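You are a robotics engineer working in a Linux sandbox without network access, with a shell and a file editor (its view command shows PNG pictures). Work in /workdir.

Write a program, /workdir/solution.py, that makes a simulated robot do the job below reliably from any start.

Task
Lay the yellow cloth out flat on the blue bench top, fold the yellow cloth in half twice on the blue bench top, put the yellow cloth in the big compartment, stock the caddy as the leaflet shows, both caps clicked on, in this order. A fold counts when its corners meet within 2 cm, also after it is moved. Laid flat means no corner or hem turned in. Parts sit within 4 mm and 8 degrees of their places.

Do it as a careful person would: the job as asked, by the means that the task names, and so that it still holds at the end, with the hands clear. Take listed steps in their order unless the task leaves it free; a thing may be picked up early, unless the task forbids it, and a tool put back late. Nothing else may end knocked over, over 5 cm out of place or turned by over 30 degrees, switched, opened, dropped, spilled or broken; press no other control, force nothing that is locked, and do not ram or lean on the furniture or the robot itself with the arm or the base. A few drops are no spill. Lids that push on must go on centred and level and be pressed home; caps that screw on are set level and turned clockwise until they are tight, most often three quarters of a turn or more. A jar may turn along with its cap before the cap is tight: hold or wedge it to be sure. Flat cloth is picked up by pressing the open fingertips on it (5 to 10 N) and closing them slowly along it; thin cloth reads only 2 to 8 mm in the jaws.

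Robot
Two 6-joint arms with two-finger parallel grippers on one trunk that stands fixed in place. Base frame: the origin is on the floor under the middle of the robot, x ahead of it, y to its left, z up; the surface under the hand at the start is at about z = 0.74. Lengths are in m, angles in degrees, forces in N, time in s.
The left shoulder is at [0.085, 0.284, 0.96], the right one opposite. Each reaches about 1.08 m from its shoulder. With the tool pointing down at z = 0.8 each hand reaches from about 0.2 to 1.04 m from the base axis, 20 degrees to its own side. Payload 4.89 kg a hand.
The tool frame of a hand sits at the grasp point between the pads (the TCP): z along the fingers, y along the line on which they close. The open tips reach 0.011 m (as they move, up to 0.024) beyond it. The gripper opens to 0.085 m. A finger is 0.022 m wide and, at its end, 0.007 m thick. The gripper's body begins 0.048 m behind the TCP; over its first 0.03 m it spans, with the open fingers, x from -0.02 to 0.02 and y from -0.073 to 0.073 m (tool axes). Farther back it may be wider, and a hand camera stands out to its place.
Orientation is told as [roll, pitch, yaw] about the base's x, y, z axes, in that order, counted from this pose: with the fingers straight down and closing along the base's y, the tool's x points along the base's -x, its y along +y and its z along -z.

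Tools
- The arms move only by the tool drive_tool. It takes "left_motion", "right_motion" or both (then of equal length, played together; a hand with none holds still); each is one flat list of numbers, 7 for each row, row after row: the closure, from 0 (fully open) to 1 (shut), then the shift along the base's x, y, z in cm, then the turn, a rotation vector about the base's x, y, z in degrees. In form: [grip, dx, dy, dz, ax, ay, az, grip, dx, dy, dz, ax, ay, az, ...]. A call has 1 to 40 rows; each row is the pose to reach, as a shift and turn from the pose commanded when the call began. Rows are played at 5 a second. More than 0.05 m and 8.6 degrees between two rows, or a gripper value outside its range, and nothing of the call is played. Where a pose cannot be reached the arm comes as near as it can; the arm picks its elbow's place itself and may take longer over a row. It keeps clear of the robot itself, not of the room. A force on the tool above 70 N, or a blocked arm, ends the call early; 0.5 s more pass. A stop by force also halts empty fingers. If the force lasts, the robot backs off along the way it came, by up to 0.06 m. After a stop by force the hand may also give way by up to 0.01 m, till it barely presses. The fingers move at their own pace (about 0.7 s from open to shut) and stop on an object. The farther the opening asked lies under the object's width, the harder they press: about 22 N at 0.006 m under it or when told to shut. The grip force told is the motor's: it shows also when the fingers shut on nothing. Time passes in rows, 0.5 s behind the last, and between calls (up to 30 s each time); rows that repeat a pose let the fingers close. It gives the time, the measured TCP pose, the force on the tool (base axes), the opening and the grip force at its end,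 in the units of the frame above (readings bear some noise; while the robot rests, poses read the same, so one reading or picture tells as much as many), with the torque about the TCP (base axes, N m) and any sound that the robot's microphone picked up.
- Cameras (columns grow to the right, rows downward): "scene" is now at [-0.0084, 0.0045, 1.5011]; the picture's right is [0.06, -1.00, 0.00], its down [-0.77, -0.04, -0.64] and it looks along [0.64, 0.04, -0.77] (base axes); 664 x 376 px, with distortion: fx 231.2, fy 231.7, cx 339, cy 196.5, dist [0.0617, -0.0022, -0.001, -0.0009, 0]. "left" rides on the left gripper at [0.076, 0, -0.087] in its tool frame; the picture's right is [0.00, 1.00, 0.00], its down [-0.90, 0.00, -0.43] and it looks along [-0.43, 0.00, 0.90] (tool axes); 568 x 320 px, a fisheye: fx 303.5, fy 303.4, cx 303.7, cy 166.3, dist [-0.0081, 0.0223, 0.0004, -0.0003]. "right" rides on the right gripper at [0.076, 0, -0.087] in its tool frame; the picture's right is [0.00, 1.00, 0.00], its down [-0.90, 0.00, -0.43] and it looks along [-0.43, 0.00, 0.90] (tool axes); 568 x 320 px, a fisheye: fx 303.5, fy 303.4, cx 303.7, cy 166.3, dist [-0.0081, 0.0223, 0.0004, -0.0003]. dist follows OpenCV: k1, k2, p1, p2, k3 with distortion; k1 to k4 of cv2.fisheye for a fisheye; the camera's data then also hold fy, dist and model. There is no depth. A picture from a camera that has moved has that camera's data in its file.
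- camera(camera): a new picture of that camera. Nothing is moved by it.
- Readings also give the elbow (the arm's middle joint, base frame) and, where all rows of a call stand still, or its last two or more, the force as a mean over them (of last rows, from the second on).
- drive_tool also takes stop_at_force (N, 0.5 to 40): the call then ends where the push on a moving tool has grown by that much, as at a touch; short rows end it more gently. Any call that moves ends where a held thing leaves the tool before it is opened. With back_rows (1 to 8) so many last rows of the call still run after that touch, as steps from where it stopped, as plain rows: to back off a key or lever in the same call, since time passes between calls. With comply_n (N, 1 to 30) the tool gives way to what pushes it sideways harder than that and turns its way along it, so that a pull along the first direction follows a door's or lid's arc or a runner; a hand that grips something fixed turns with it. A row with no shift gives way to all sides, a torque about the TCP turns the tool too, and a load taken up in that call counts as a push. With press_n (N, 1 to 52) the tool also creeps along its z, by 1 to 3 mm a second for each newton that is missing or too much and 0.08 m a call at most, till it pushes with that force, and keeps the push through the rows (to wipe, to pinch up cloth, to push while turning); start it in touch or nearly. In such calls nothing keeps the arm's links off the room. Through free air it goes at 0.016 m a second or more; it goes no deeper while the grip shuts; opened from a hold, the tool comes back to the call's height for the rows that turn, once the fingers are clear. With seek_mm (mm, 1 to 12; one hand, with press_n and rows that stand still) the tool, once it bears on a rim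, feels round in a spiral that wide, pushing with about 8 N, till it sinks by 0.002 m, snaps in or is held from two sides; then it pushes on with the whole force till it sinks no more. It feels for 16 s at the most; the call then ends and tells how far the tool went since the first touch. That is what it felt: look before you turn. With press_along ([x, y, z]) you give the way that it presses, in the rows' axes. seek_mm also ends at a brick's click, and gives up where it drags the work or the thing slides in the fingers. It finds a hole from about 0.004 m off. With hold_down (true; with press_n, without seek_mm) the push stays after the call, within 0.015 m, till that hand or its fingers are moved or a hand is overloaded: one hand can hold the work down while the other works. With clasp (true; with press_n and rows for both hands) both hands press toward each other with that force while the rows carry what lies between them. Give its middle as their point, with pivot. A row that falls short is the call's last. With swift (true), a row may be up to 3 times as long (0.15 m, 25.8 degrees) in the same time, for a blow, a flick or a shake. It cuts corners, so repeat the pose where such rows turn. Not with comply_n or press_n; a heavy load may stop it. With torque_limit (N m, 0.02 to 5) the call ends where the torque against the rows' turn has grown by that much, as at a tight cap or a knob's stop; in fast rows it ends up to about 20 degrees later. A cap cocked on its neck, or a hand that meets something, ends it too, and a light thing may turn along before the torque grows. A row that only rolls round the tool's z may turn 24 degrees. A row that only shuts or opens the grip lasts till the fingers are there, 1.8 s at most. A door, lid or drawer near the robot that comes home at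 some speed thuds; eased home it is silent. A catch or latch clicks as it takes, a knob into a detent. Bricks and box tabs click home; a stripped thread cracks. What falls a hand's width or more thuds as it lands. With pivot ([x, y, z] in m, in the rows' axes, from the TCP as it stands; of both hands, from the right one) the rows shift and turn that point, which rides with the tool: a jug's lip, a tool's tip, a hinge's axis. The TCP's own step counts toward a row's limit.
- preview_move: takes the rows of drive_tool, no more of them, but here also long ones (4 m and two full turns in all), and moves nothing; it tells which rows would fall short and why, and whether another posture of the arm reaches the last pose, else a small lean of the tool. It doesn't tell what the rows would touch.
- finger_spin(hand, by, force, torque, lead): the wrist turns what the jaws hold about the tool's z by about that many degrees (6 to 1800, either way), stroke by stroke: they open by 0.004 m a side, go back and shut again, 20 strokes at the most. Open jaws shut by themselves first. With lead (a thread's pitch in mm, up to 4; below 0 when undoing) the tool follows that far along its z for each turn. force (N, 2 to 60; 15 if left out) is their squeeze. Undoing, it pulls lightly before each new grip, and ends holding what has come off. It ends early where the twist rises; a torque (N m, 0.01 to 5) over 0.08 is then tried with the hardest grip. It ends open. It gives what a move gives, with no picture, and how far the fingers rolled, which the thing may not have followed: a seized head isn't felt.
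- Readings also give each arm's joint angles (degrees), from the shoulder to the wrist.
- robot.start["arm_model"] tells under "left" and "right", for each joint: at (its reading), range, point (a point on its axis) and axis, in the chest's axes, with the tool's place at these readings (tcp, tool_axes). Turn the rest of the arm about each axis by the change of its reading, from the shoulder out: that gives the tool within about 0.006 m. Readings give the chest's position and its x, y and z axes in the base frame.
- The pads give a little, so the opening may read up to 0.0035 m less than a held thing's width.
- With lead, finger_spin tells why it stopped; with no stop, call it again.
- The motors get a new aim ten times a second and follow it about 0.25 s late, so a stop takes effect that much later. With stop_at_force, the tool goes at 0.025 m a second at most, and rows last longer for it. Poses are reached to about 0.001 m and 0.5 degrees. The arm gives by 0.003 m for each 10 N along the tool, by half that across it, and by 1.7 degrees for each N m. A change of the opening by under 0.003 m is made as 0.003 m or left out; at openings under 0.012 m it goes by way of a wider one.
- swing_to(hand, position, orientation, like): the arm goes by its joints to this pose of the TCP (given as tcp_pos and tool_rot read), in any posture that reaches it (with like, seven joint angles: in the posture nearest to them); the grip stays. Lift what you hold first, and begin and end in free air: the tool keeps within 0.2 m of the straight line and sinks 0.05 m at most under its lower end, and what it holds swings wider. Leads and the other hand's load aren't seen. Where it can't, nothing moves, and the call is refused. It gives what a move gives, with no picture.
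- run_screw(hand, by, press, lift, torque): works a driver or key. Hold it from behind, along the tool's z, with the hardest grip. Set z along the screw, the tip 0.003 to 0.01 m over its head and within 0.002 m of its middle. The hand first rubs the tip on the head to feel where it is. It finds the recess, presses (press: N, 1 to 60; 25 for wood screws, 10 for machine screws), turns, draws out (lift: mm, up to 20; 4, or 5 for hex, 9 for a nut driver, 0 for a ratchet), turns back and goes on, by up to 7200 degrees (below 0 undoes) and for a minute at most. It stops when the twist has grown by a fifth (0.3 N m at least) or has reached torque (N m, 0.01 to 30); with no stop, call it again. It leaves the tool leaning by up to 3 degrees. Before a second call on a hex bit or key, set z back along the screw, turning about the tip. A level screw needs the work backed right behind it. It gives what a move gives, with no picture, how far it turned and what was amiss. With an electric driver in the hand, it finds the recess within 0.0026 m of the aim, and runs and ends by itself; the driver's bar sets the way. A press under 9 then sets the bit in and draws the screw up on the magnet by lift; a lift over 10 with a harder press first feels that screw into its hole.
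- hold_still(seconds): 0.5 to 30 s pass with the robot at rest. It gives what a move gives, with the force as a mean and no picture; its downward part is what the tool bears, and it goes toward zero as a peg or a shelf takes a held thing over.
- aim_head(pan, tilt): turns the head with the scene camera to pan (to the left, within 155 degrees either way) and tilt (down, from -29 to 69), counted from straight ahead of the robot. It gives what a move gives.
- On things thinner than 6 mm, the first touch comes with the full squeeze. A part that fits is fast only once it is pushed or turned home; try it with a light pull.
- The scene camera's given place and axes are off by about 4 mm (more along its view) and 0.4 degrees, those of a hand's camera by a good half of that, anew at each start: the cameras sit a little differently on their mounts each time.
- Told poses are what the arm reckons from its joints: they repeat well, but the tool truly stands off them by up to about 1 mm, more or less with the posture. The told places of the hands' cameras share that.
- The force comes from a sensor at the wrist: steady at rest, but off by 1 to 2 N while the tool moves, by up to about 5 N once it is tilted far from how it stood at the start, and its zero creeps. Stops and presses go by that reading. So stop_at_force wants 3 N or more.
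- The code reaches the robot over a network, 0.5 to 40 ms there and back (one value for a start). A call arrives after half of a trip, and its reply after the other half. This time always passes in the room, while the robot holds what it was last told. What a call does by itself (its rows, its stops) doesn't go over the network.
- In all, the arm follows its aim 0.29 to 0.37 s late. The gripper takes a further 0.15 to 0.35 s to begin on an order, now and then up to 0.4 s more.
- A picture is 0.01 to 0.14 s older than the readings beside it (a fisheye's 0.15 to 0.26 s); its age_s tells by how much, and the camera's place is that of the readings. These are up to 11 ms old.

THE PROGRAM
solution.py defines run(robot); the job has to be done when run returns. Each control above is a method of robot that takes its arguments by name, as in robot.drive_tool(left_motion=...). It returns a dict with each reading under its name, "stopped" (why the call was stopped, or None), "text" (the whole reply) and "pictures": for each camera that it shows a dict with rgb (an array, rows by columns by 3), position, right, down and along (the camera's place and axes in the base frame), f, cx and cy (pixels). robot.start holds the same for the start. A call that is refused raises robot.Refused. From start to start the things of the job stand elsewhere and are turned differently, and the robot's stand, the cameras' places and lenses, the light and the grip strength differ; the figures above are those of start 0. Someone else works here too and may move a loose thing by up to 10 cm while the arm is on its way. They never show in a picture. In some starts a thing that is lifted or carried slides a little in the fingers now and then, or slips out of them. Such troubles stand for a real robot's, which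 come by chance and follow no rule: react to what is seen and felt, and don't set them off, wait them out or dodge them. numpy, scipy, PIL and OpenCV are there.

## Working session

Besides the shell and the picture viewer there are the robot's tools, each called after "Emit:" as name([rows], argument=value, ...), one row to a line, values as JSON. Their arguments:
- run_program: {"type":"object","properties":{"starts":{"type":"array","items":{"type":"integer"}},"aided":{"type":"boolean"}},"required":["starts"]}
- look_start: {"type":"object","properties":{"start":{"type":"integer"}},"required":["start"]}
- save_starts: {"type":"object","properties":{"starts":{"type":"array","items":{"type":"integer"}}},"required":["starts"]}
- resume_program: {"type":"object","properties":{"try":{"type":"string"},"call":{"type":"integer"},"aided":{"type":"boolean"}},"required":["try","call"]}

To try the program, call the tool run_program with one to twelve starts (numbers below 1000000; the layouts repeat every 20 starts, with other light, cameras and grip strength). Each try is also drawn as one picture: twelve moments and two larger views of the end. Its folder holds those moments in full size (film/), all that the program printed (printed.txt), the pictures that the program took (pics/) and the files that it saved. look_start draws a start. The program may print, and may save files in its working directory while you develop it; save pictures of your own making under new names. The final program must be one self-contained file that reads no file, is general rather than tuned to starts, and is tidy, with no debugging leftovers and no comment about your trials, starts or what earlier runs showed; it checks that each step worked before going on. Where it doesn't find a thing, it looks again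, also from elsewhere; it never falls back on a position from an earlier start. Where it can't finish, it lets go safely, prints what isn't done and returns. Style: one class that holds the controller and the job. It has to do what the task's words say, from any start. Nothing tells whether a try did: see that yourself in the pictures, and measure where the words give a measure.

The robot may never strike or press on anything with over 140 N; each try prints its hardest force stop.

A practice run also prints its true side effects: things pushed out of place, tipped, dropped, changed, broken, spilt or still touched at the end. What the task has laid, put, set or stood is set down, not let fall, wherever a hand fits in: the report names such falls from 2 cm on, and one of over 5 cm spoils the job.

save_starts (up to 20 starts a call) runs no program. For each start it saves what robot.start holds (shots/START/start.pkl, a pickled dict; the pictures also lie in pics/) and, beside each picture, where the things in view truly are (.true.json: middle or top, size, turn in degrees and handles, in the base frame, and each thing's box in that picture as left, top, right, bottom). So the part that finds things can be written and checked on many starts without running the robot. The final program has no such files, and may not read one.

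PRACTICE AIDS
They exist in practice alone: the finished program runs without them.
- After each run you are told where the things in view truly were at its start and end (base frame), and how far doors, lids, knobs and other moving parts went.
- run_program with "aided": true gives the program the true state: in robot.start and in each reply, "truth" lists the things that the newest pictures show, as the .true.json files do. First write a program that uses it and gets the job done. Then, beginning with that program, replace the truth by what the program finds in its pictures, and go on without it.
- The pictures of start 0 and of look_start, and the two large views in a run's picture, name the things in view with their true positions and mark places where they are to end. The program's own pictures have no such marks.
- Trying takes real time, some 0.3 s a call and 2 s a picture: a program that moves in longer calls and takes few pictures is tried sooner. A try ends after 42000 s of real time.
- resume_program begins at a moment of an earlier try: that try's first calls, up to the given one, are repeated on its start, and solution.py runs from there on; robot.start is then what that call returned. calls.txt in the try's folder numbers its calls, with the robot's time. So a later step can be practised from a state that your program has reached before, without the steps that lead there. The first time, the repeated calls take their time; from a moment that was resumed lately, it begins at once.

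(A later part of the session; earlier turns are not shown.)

```bash
cd /workdir && wc -l src/* && cat build.sh
```

```text
    98 src/00_head.py
   263 src/10_geom.py
   202 src/20_clothvis.py
   104 src/25_caddyvis.py
   161 src/30_parts.py
   139 src/40_motion.py
   549 src/50_cloth.py
   299 src/60_stock.py
    34 src/80_job.py
     4 src/90_main.py
  1853 total
#!/bin/sh
cd /workdir
cat src/*.py > solution.py
[ -n "$1" ] && cat dev/tail.py dev/common.py "$1" >> solution.py
python3 -m py_compile solution.py && echo built $(wc -l < solution.py) lines; date
```

```bash
cd /workdir && cat src/00_head.py src/10_geom.py src/40_motion.py
```

```text
"""Lay out, fold and stow the yellow cloth, then stock the cleaning caddy."""
import itertools
import math
from types import SimpleNamespace

import cv2
import numpy as np
from scipy import ndimage, optimize
from scipy.spatial.transform import Rotation

HANDS = ("left", "right")
SIDE = {"left": 1, "right": -1}
UP = np.array([0.0, 0.0, 1.0])
BENCH_Z = 0.74

# The robot.
ARM_BASE = {"left": np.array([0.06, 0.42, 0.96]), "right": np.array([0.06, -0.42, 0.96])}
ARM_LENGTH, WRIST_ASIDE, WRIST_LINK, TOOL_LENGTH = 0.817, 0.134, 0.1, 0.242
FULL_OPENING = 0.085
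TIP = 0.024                                      # shut fingertips beyond the TCP
CAMERA_AT = np.array([-0.076, 0.0, 0.087])       # from the TCP of a hand that points down
CAMERA_TILT = 25.4
PARKED = {hand: (np.array([0.42, 0.6 * SIDE[hand], 1.05]), Rotation.identity(), 0.0) for hand in HANDS}
CALIBRATION_STANDS = {"left": ((0.18, 0), (0.15, -80), (0.15, 80), (0.32, 0)), "right": ((0.18, 60), (0.32, 0), (0.2, -20))}

# The cloth.
CLOTH, CLOTH_THICK = 0.295, 0.00105
HEM_BITE = 0.035                                 # how much cloth a pinch at a single hem takes
GATHER = 0.012                                   # slack that each hand makes before two pinches at pointed places
END_OPENING, END_BITE = 0.034, 0.027             # a pinch at the end of the halved cloth, and how much it takes
END_EASE = 0.012                                 # how far that pinch gives way as it lifts, so as not to drag the cloth
STRIP_HEADING, OVERHANG = 100, 0.030             # the halved cloth lies askew, one open corner out over the bench's edge
TRAIL = 0.131                                    # how far its open side ends behind the fingertips that draw it
SCOOP_TRACK = 0.017                              # how far a lower fingertip that goes in under a corner keeps from the edge
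AXLE = 0.13                                      # how far behind the fingertips the folded cloth turns when it is drawn
LAYS = 24                                        # tries at laying it flat
CURLED, DOG_EARED = 4, 10                        # leeways for a cloth that is flat but for curled tips, or for a turned corner
SURVEY_HEIGHT = 0.33                             # the least height from which it is looked at

# Ways of laying the held cloth down: how far the fingertips are before their goal, how high, and how they lean back.
LAY_BY_POINTS = ((0.38, 0.32, 0), (0.38, 0.294, 0), (0.282, 0.27, 0), (0.13, 0.122, 0), (0.015, 0.015, 0), (0, 0.009, 0))
LAY_BY_HEM = ((0.315, 0.295, 0), (0.315, 0.269, 0), (0.257, 0.245, 0), (0.119, 0.111, 0), (0.015, 0.015, 0), (0, 0.005, 0))
LAY_BY_ONE_POINT = ((0.42, 0.43, 0), (0.39, 0.38, 0), (0.18, 0.17, 0), (0, 0.009, 0))
# Ways of a lower fingertip down past an overhanging corner, in under it and up: how far it is left of the cloth's side, how high.
HEM_SCOOP = ((0.014, 0.04), (0.014, -0.044), (-0.024, -0.044), (-0.024, -0.017), (-0.03, 0.002))
FOLD_SCOOP = ((0.012, 0.03), (0.012, -0.02), (-0.013, -0.02), (-0.013, 0.007))
# The arc of the second fold: the share of the way, the fingertips' height, how far the right hand has rolled over,
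# and how far the left one leans to let the right wrist pass.
FOLD_ARC = ((0.1, 0.04, 0, 6), (0.25, 0.085, 0, 12), (0.5, 0.108, 4, 14), (0.77, 0.075, 20, 10), (0.9, 0.036, 32, 4), (1, 0.009, 38, 0))

# The caddy. Its own axes run from its middle toward the insert, and to the left of that.
CADDY_HALF, CADDY_RIM, CADDY_FLOOR = (0.16, 0.1), 0.773, 0.748
INSERT_AT, INSERT_HALF, INSERT_TOP = (0.0975, 0.0), (0.0565, 0.094), 0.77
COMPARTMENT_AT, COMPARTMENT_HALF = (-0.059, 0.0), 0.094
HOLES = {"dust puffer": (0.128, 0.06, 0.01512), "spray bottle": (0.072, 0.06, 0.01714),
         "swab tube": (0.128, 0.0, 0.01212), "key brush": (0.072, 0.0, 0.01212), "gel pot": (0.1, -0.062, 0.02507)}
TRAY_HALF, TRAY_RIM, TRAY_FLOOR = (0.18, 0.045), 0.752, 0.744


# Colours as the logarithms of red over green, blue over green and brightness (the insert has 180): means, spreads.
COLOURS = {
    "red": ((1.25, -0.04, 5.1), (0.35, 0.15, 0.6)), "black": ((0.0, 0.0, 3.75), (0.2, 0.12, 0.35)),
    "blue": ((-0.42, 0.57, 4.9), (0.17, 0.13, 0.7)), "sky": ((-0.42, 0.22, 5.05), (0.25, 0.15, 0.45)),
    "white": ((0.0, -0.01, 5.5), (0.08, 0.08, 0.45)), "purple": ((0.42, 0.66, 4.9), (0.18, 0.2, 0.7)),
    "orange": ((0.47, -0.86, 5.5), (0.15, 0.25, 0.5)), "green": ((-0.28, -0.21, 4.25), (0.16, 0.16, 0.4)),
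    "brown": ((0.13, -0.085, 4.4), (0.06, 0.06, 0.3)), "steel": ((0.0, -0.02, 4.5), (0.12, 0.1, 0.5)),
}


def round_part(profile, rims, bands, mark, grip, squeeze=6, lean=0):
    """A turned part, in mm: (height, radius) pairs, its sharp rims, where its colours end, its most telling spot,
    the height at which it is held with how far the fingers reach past that, and how they squeeze and lean."""
    heights, radii = np.array(profile, float).T / 1000
    return SimpleNamespace(
        heights=heights, radii=radii, height=heights[-1], rims=np.array(rims) / 1000, bands=bands,
        mark=mark / 1000, colour=next(name for top, name in bands if top >= mark),
        grip=grip[0] / 1000, depth=grip[1] / 1000, width=2 * np.interp(grip[0] / 1000, heights, radii),
        squeeze=squeeze / 1000, lean=lean)


# In the leaflet's order.
PARTS = {
    "dust puffer": round_part(
        [(0, 14), (25, 14), (32, 17.7), (40, 21), (50, 22.5), (60, 21), (68, 16.7), (74, 10.5), (77, 5.5), (82, 5), (112, 2)],
        [0], [(77, "red"), (112, "black")], mark=50, grip=(50, 14), squeeze=12, lean=28),
    "spray bottle": round_part(
        [(0, 16), (70, 16), (75, 14.3), (78, 11.5), (81, 11.5), (81.1, 9), (89, 9), (89.1, 6), (100, 6)],
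        [0], [(78, "sky"), (100, "white")], mark=88, grip=(54, 10)),
    "spray cap": round_part([(0, 11), (24, 11)], [0, 24], [(24, "blue")], mark=15, grip=(18, 11)),
    "swab tube": round_part([(0, 11), (70, 11), (70.1, 9.7), (79, 9.7)], [0], [(79, "white")], mark=72, grip=(52, 10)),
    "key brush": round_part(
        [(0, 10.7), (48, 10.7), (49, 10), (60, 10), (76, 13), (81, 11.5), (83, 8)],
        [0], [(48, "green"), (59, "steel"), (83, "brown")], mark=74, grip=(42, 11)),
    "tube cap": round_part([(0, 12), (16, 12)], [0, 16], [(16, "purple")], mark=11, grip=(11, 7)),
    "gel pot": round_part(
        [(0, 24), (30, 24), (30.1, 25), (44, 25)], [0, 30.1, 44], [(30, "steel"), (44, "orange")], mark=40, grip=(36, 7)),
}
CAP_SEATS = {"spray cap": ("spray bottle", 0.081), "tube cap": ("swab tube", 0.071)}


# ---------------------------------------------------------------- geometry

def unit(v):
    v = np.asarray(v, float)
    return v / (np.linalg.norm(v, axis=-1, keepdims=True) + 1e-12)


def dist(a, b):
    return float(np.linalg.norm(np.asarray(a, float) - b))


def xyz(xy, z):
    return np.array([xy[0], xy[1], z], float)


def heading(v):
    return math.degrees(math.atan2(v[1], v[0]))


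def way(degrees):
    return np.array([math.cos(math.radians(degrees)), math.sin(math.radians(degrees))])


def across(v):
    """The plane vector v turned a quarter to the left."""
    return np.array([-v[1], v[0]])


def wrap(degrees, period=360.0):
    return (degrees + period / 2) % period - period / 2


def placed(frame, local):
    """Points given in a frame (x, y, yaw), in the base's axes."""
    local = np.asarray(local, float)
    return frame[:2] + local[..., :1] * way(frame[2]) + local[..., 1:2] * way(frame[2] + 90)


def seen_from(frame, points):
    """Points of the base's plane in a frame's own axes."""
    return (np.asarray(points)[..., :2] - frame[:2]) @ np.array([way(frame[2]), way(frame[2] + 90)]).T


def yawed(degrees):
    return Rotation.from_euler("z", degrees, degrees=True)


def pitched(degrees):
    return Rotation.from_euler("y", degrees, degrees=True)


def yaw_of(rot):
    return wrap(heading(rot.apply([0, 1, 0])) - 90)


def rectangle(half, step=0.004):
    """Points round a rectangle about the origin."""
    corners = np.array([(1, 1), (-1, 1), (-1, -1), (1, -1), (1, 1)]) * half
    return np.vstack([np.linspace(a, b, round(dist(a, b) / step), endpoint=False) for a, b in zip(corners, corners[1:])])


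def bezier(*points, count=16):
    """Points along the smooth curve that these points steer."""
    shares, order = np.linspace(0, 1, count)[:, None], len(points) - 1
    return sum(math.comb(order, k) * shares ** k * (1 - shares) ** (order - k) * point for k, point in enumerate(points))


def at_height(points, z):
    return np.insert(np.asarray(points, float), 2, z, -1)


def leaned(rot, toward, degrees):
    """rot, tipped so that the fingers point by so many degrees toward a direction in the plane."""
    axis = np.cross(-UP, xyz(unit(toward[:2]), 0))
    return Rotation.from_rotvec(axis * degrees, degrees=True) * rot


def closure(opening):
    return float(np.clip(1 - opening / FULL_OPENING, 0, 1))


def tip_reach(opening):
    """How far the fingertips reach beyond the TCP; they swing on an arc as they open."""
    return 0.0245 - 0.057 + math.sqrt(0.057 ** 2 - (opening / 2 - 0.0055) ** 2)


def hand_boxes(opening):
    """Boxes (low corner, high corner) that cover a hand that points down, from its TCP."""
    half, tip = opening / 2, -tip_reach(opening)
    boxes = [(0.011, half + 0.008, 0.0, 0.005), (0.011, half + 0.016, 0.005, 0.035), (0.02, half + 0.028, 0.035, 0.048),
             (0.02, min(half + 0.045, 0.073), 0.048, 0.062), (0.02, 0.073, 0.062, 0.098), (0.045, 0.073, 0.098, 0.13),
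             (0.05, 0.05, 0.13, 0.33)]
    camera = (-0.105, -0.03, 0.061), (-0.04, 0.03, 0.125)
    return np.array([((-x, -y, tip + low), (x, y, tip + high)) for x, y, low, high in boxes] + [camera])


def hand_points(pos, rot, opening, count=2):
    shares = np.array(list(itertools.product(np.linspace(0, 1, count), repeat=3)))
    return pos + rot.apply(np.vstack([low + shares * (high - low) for low, high in hand_boxes(opening)]))


def hand_clearance(points, pos, rot, opening):
    """How far a hand keeps from some points."""
    local, boxes = rot.inv().apply(points - pos)[:, None], hand_boxes(opening)
    return float(np.linalg.norm(np.maximum(np.maximum(boxes[:, 0] - local, local - boxes[:, 1]), 0), axis=-1).min())


def arm_heading(hand, wrist):
    """The direction of the plane in which the arm stands when its wrist is at this place."""
    wrist = wrist - ARM_BASE[hand]
    aside = math.asin(WRIST_ASIDE / max(np.hypot(*wrist[:2]), WRIST_ASIDE))
    return heading(wrist) + SIDE[hand] * math.degrees(aside)


def arm_slack(hand, pos, rot):
    """How far the arm is from being stretched out, or from meeting the body, with the tool at this pose."""
    fingers = rot.apply(-UP)
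    wrist = pos - TOOL_LENGTH * fingers
    normal = xyz(way(arm_heading(hand, wrist) + 90), 0)
    joint = wrist + SIDE[hand] * WRIST_ASIDE * normal - WRIST_LINK * unit(np.cross(fingers, normal))
    return min(ARM_LENGTH - dist(joint, ARM_BASE[hand]), dist(wrist[:2], ARM_BASE[hand][:2]) - 0.262 + 0.22 * (pos[2] - 0.78))


def within_reach(hand, pos, rot, toward=None, slack=0.015):
    """rot, leaned away from the arm's base (or toward a direction) or back as little as the reach needs."""
    if toward is None:
        toward = pos - ARM_BASE[hand] if dist(pos[:2], ARM_BASE[hand][:2]) > 0.55 else way(180)
    best = -np.inf, rot
    for degrees in range(0, 60, 2):
        turn = leaned(rot, toward, degrees)
        best = max(best, (arm_slack(hand, pos, turn), turn), key=lambda choice: choice[0])
        if best[0] >= slack:
            break
    return best[1]


def tips_at(hand, tip, rot):
    """The pose that has the shut fingertips at a place, leaning as far as the reach needs."""
    rot = within_reach(hand, tip + TIP * rot.apply(UP), rot, slack=0.02)
    return tip + TIP * rot.apply(UP), rot


def lay_stations(ends, rots, forward, path, aside=0.0):
    """The hands' poses along a way of laying the cloth down, which leads forward to {hand: its end}."""
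    return [{hand: tips_at(hand, xyz(end - back * forward + [0, aside], BENCH_Z + up), leaned(rots[hand], -forward, lean))
             for hand, end in ends.items()} for back, up, lean in path]


def scooping(facing, lean, twist=0):
    """The rotation of a hand that leans over and points at a side of the cloth; a twist raises its camera."""
    return leaned(yawed(heading(facing) - 90), -facing, lean) * yawed(twist)


def lower_tip_at(tip, rot, opening):
    """The pose and closure of a scooping hand that has its lower fingertip at a place."""
    return tip + rot.apply([0, -max(opening, 0.006) / 2, tip_reach(max(opening, 0.011))]), rot, closure(opening)


def hem_scoop(hem, openings=(0.082,), path=HEM_SCOOP):
    """The right hand's stations for getting in under the halved cloth's end."""
    return [{"right": lower_tip_at(xyz(hem + [0, aside], BENCH_Z + up), scooping(way(STRIP_HEADING), 52, 12), opening)}
            for aside, up in path for opening in openings]


def fold_scoop(corner, middle, facing):
    """The left hand's stations for getting in under the corner of the outer fold and along it to its middle."""
    tips = [xyz(corner + [0, aside], BENCH_Z + up) for aside, up in FOLD_SCOOP]
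    return [{"left": lower_tip_at(tip, scooping(facing, 45), 0.045)} for tip in tips + [tips[-1] + xyz(middle - corner, 0)]]


# ---------------------------------------------------------------- cameras

def finger_shadow(view, pos, rot, opening):
    """The pixels that a hand's own fingers hide."""
    shadow = np.zeros(view.rgb.shape[:2], np.uint8)
    half, tip = opening / 2, -tip_reach(opening)
    pieces = ([(0.011, half, half + 0.0075, tip), (0.011, half, half + 0.012, tip + 0.036)],
              [(0.013, half + 0.002, half + 0.022, tip + 0.035), (0.018, half, half + 0.04, tip + 0.06)])
    for side, piece in itertools.product((1, -1), pieces):
        points = [(x, side * y, z) for wide, *ys, z in piece for x in (-wide, wide) for y in ys]
        cv2.fillConvexPoly(shadow, cv2.convexHull(np.int32(project(view, pos + rot.apply(points)).round())), 1)
    return grown(shadow, 2)


def make_view(picture):
    u, _, vt = np.linalg.svd(np.array([picture["right"], picture["down"], picture["along"]], float))
    return SimpleNamespace(
        rgb=np.asarray(picture["rgb"], np.float32), origin=np.array(picture["position"], float),
        axes=u @ vt, focal=np.array([picture["f"], picture.get("fy", picture["f"])], float),
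        centre=np.array([picture["cx"], picture["cy"]], float),
        dist=np.r_[np.array(picture.get("dist", []), float), np.zeros(5)][:5],
        fisheye=picture.get("model") == "fisheye", valid=np.ones(np.shape(picture["rgb"])[:2], np.float32))


def project(view, points):
    x, y, z = np.moveaxis((np.asarray(points, float) - view.origin) @ view.axes.T, -1, 0)
    k = view.dist
    if view.fisheye:
        r = np.hypot(x, y) + 1e-12
        angle = np.arctan2(r, z)
        scale = angle * np.polyval([k[3], k[2], k[1], k[0], 1], angle ** 2) / r
        u, v = x * scale, y * scale
    else:
        x, y = x / np.maximum(z, 1e-3), y / np.maximum(z, 1e-3)
        r2 = np.minimum(x * x + y * y, 9.0)
        scale = np.polyval([k[4], k[1], k[0], 1], r2)
        u = x * scale + 2 * k[2] * x * y + k[3] * (r2 + 2 * x * x)
        v = y * scale + 2 * k[3] * x * y + k[2] * (r2 + 2 * y * y)
    return np.stack([u, v], -1) * view.focal + view.centre


def trimmed(view, trim):
    """The view with its camera shifted and turned a little, in the camera's own axes."""
    return SimpleNamespace(**{**vars(view), "origin": view.origin + trim[:3] @ view.axes,
                              "axes": Rotation.from_rotvec(trim[3:]).as_matrix() @ view.axes})


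def read_picture(image, uv, outside=0.0):
    """The values of a picture, or of a map of its size, at a row or a table of pixels."""
    values = cv2.remap(image, np.float32(uv).reshape(-1, uv.shape[-2], 2), None, cv2.INTER_LINEAR, borderValue=outside)
    return values.reshape(uv.shape[:-1] + image.shape[2:])


def make_grid(centre, half, step):
    """A map of a level plane: rows run along x, columns along y."""
    half = np.broadcast_to(np.asarray(half, float), 2)
    shape = tuple(int(n) for n in np.round(2 * half / step))
    corner = np.asarray(centre[:2], float) - half + step / 2
    return SimpleNamespace(corner=corner, step=step, shape=shape,
                           xy=corner + step * np.moveaxis(np.indices(shape), 0, -1))


def read_map(grid, image, xy, outside=0.0):
    cells = (np.asarray(xy, float) - grid.corner) / grid.step
    values = ndimage.map_coordinates(np.asarray(image, np.float32), cells.reshape(-1, 2).T, order=1, cval=outside)
    return values.reshape(cells.shape[:-1])


def from_above(view, grid, z=BENCH_Z):
    """The picture redrawn on a level plane; black where the camera doesn't see it."""
    return read_picture(view.rgb, project(view, at_height(grid.xy, z)))


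def blobs(mask, least=1):
    """The connected parts of a mask, largest first."""
    labels, count = ndimage.label(mask)
    sizes = np.bincount(labels.ravel(), minlength=count + 1)[1:]
    return [labels == k + 1 for k in np.argsort(-sizes) if sizes[k] >= least]


def disc(radius):
    radius = int(round(radius))
    return cv2.getStructuringElement(cv2.MORPH_ELLIPSE, (2 * radius + 1, 2 * radius + 1))


def grown(mask, radius):
    return cv2.dilate(mask.astype(np.uint8), disc(radius)) > 0


def shrunk(mask, radius):
    return cv2.erode(mask.astype(np.uint8), disc(radius)) > 0


class CaddyJob:
    """The controller of both arms and the job that they do."""

    def __init__(self, robot):
        self.robot = robot
        self.reading = robot.start
        self.pos, self.rot = {}, {}
        self.grip = {hand: closure(self.gap(hand)) if self.gap(hand) > 0.01 else 1.0 for hand in HANDS}
        for hand in HANDS:
            self.adopt_measured_pose(hand)
        self.clicks = 0
        self.trim = {hand: np.zeros(6) for hand in HANDS}
        self.white = None
        self.caddy = self.tray = None
        self.parts, self.stocked = {}, set()
        self.free_grid = make_grid((0.7, 0.0), (0.55, 0.8), 0.004)
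        self.free = np.zeros(self.free_grid.shape, bool)
        self.zone = self.bench_edge = self.cloth_at = None
        self.laid_toward = np.zeros(2)

    # ------------------------------------------------------------ readings

    def gap(self, hand):
        return self.reading[hand + "_finger_gap"]

    def force(self, hand):
        return np.array(self.reading[hand + "_wrist_force"], float)

    def measured(self, hand):
        return (np.array(self.reading[hand + "_tcp_pos"], float),
                Rotation.from_euler("xyz", self.reading[hand + "_tool_rot"], degrees=True))

    def adopt_measured_pose(self, hand):
        """Take the commanded pose from the readings, allowing for how the arm gives under a push."""
        pos, self.rot[hand] = self.measured(hand)
        force, fingers = self.force(hand), self.rot[hand].apply(-UP)
        give = 0.00015 * (force + fingers * (force @ fingers))
        self.pos[hand] = pos - give if np.linalg.norm(force) > 2.5 else pos

    def look(self, camera):
        view = make_view(self.robot.camera(camera=camera)["pictures"][camera])
        if camera in HANDS:
            view = trimmed(view, self.trim[camera])
            view.valid = np.float32(~finger_shadow(view, *self.measured(camera), self.gap(camera)))
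        if self.zone is None:
            top = cv2.GaussianBlur(from_above(view, self.free_grid), (0, 0), 0.6)
            self.free |= is_bench(top) | grown(cloth_mask(top, self.free_grid.step), 2)
        return view

    # ------------------------------------------------------------ moving

    def motion(self, hand, rows):
        return [float(number) for grip, pos, rot in rows
                for number in (grip, *(100 * (pos - self.pos[hand])), *(rot * self.rot[hand].inv()).as_rotvec(degrees=True))]

    def drive(self, rows, **options):
        """Play rows of (closure, position, rotation) for one or both hands; tells if all were played."""
        count = max(map(len, rows.values()))
        for first in range(0, count, 40):
            motions = {}
            for hand, poses in rows.items():
                poses = (poses + poses[-1:] * count)[first:min(first + 40, count)]
                motions[hand + "_motion"] = self.motion(hand, poses)
                self.grip[hand], self.pos[hand], self.rot[hand] = poses[-1]
            self.reading = self.robot.drive_tool(**motions, **options)
            self.clicks += any(sound in str(self.reading.get("heard")) for sound in ("snap", "click"))
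            cut_short = bool(self.reading["stopped"])
            for hand in rows:
                pos, rot = self.measured(hand)
                off, turned = dist(pos, self.pos[hand]), math.degrees((rot * self.rot[hand].inv()).magnitude())
                loaded = np.linalg.norm(self.force(hand)) > 2.5
                cut_short |= "press_n" not in options and (off > 0.008 + 0.01 * loaded or turned > 4)
                cut_short |= "approached as far as" in self.reading["text"]
                if cut_short or "press_n" in options or (not loaded and (off > 0.0015 or turned > 0.8)):
                    self.adopt_measured_pose(hand)
            if cut_short:
                for hand in rows:
                    self.adopt_measured_pose(hand)
                return False
        return True

    def rows_through(self, stations, step=0.04):
        """Rows that lead the hands together through stations, each {hand: (position, rotation, closure)}."""
        now = {hand: (self.pos[hand], self.rot[hand], self.grip[hand]) for hand in set().union(*stations)}
        rows = {hand: [] for hand in now}
        for station in stations:
            goal = {hand: tuple(old if new is None else new
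                                for old, new in itertools.zip_longest(now[hand], station.get(hand, ())))
                    for hand in now}
            turn = {hand: (goal[hand][1] * now[hand][1].inv()).as_rotvec(degrees=True) for hand in now}
            count = max(math.ceil(max(dist(goal[hand][0], now[hand][0]) / step, np.linalg.norm(turn[hand]) / 8, 0.5))
                        for hand in now)
            for hand, share in itertools.product(now, np.arange(1, count + 1) / count):
                rows[hand].append((goal[hand][2], now[hand][0] + share * (goal[hand][0] - now[hand][0]),
                                   Rotation.from_rotvec(share * turn[hand], degrees=True) * now[hand][1]))
            now = goal
        return rows

    def follow(self, *stations, step=0.04, **options):
        """Lead the hands through stations; tells if they got to the last one."""
        return self.drive(self.rows_through(stations, step), **options)

    def move(self, hand, pos=None, rot=None, grip=None, **options):
        return self.follow({hand: (pos, rot, grip)}, **options)

    def route(self, goals, height):
        """Stations that take the hands up to a safe height, across and down to {hand: (position, rotation, closure)}."""
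        stations = [{} for _ in range(4)]
        for hand, (pos, rot, *grip) in goals.items():
            ends = [(xyz(p, max(p[2], height)), r) for p, r in ((self.pos[hand], self.rot[hand]), (pos, rot))]
            yaws = [wrap(yaw_of(r) - arm_heading(hand, p)) + arm_heading(hand, p) for p, r in ends]
            leans = [(yawed(-yaw) * r).as_rotvec() for yaw, (_, r) in zip(yaws, ends)]
            for station, share in zip(stations, np.linspace(0, 1, 4)):
                place, yaw, lean = ((1 - share) * a + share * b for a, b in ((ends[0][0], ends[1][0]), yaws, leans))
                turn = within_reach(hand, place, yawed(yaw) * Rotation.from_rotvec(lean))
                station[hand] = (place, turn, *grip) if share else (place, turn)
        return stations + [goals, goals]

    def can_follow(self, stations):
        """Tells if the arms can pass through stations without meeting each other or the body."""
        motions = {hand + "_motion": self.motion(hand, [(0.5, *station[hand][:2]) for station in stations]) for hand in stations[0]}
        return "fall short" not in self.robot.preview_move(**motions)["text"]

    def draw_back(self, hand, height):
        """Bring a hand a little toward its own shoulder, away from the other one and from the end of its reach."""
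        home = xyz(ARM_BASE[hand][:2] + [0.4, 0.0], max(self.pos[hand][2], height))
        self.move(hand, self.pos[hand] + 0.02 * UP + 0.02 * unit(home - self.pos[hand]))
        self.move(hand, xyz(self.pos[hand], home[2]))
        self.move(hand, self.pos[hand] + min(0.15, dist(home, self.pos[hand])) * unit(home - self.pos[hand]))

    def travel(self, goals, height):
        """Take the hands to their goals over a safe height; where they are held up, draw back and try again."""
        if self.follow(*self.route(goals, height)):
            return True
        for hand in HANDS:
            self.draw_back(hand, height)
        return all(self.follow(*self.route({hand: goal}, height)) for hand, goal in goals.items())
```

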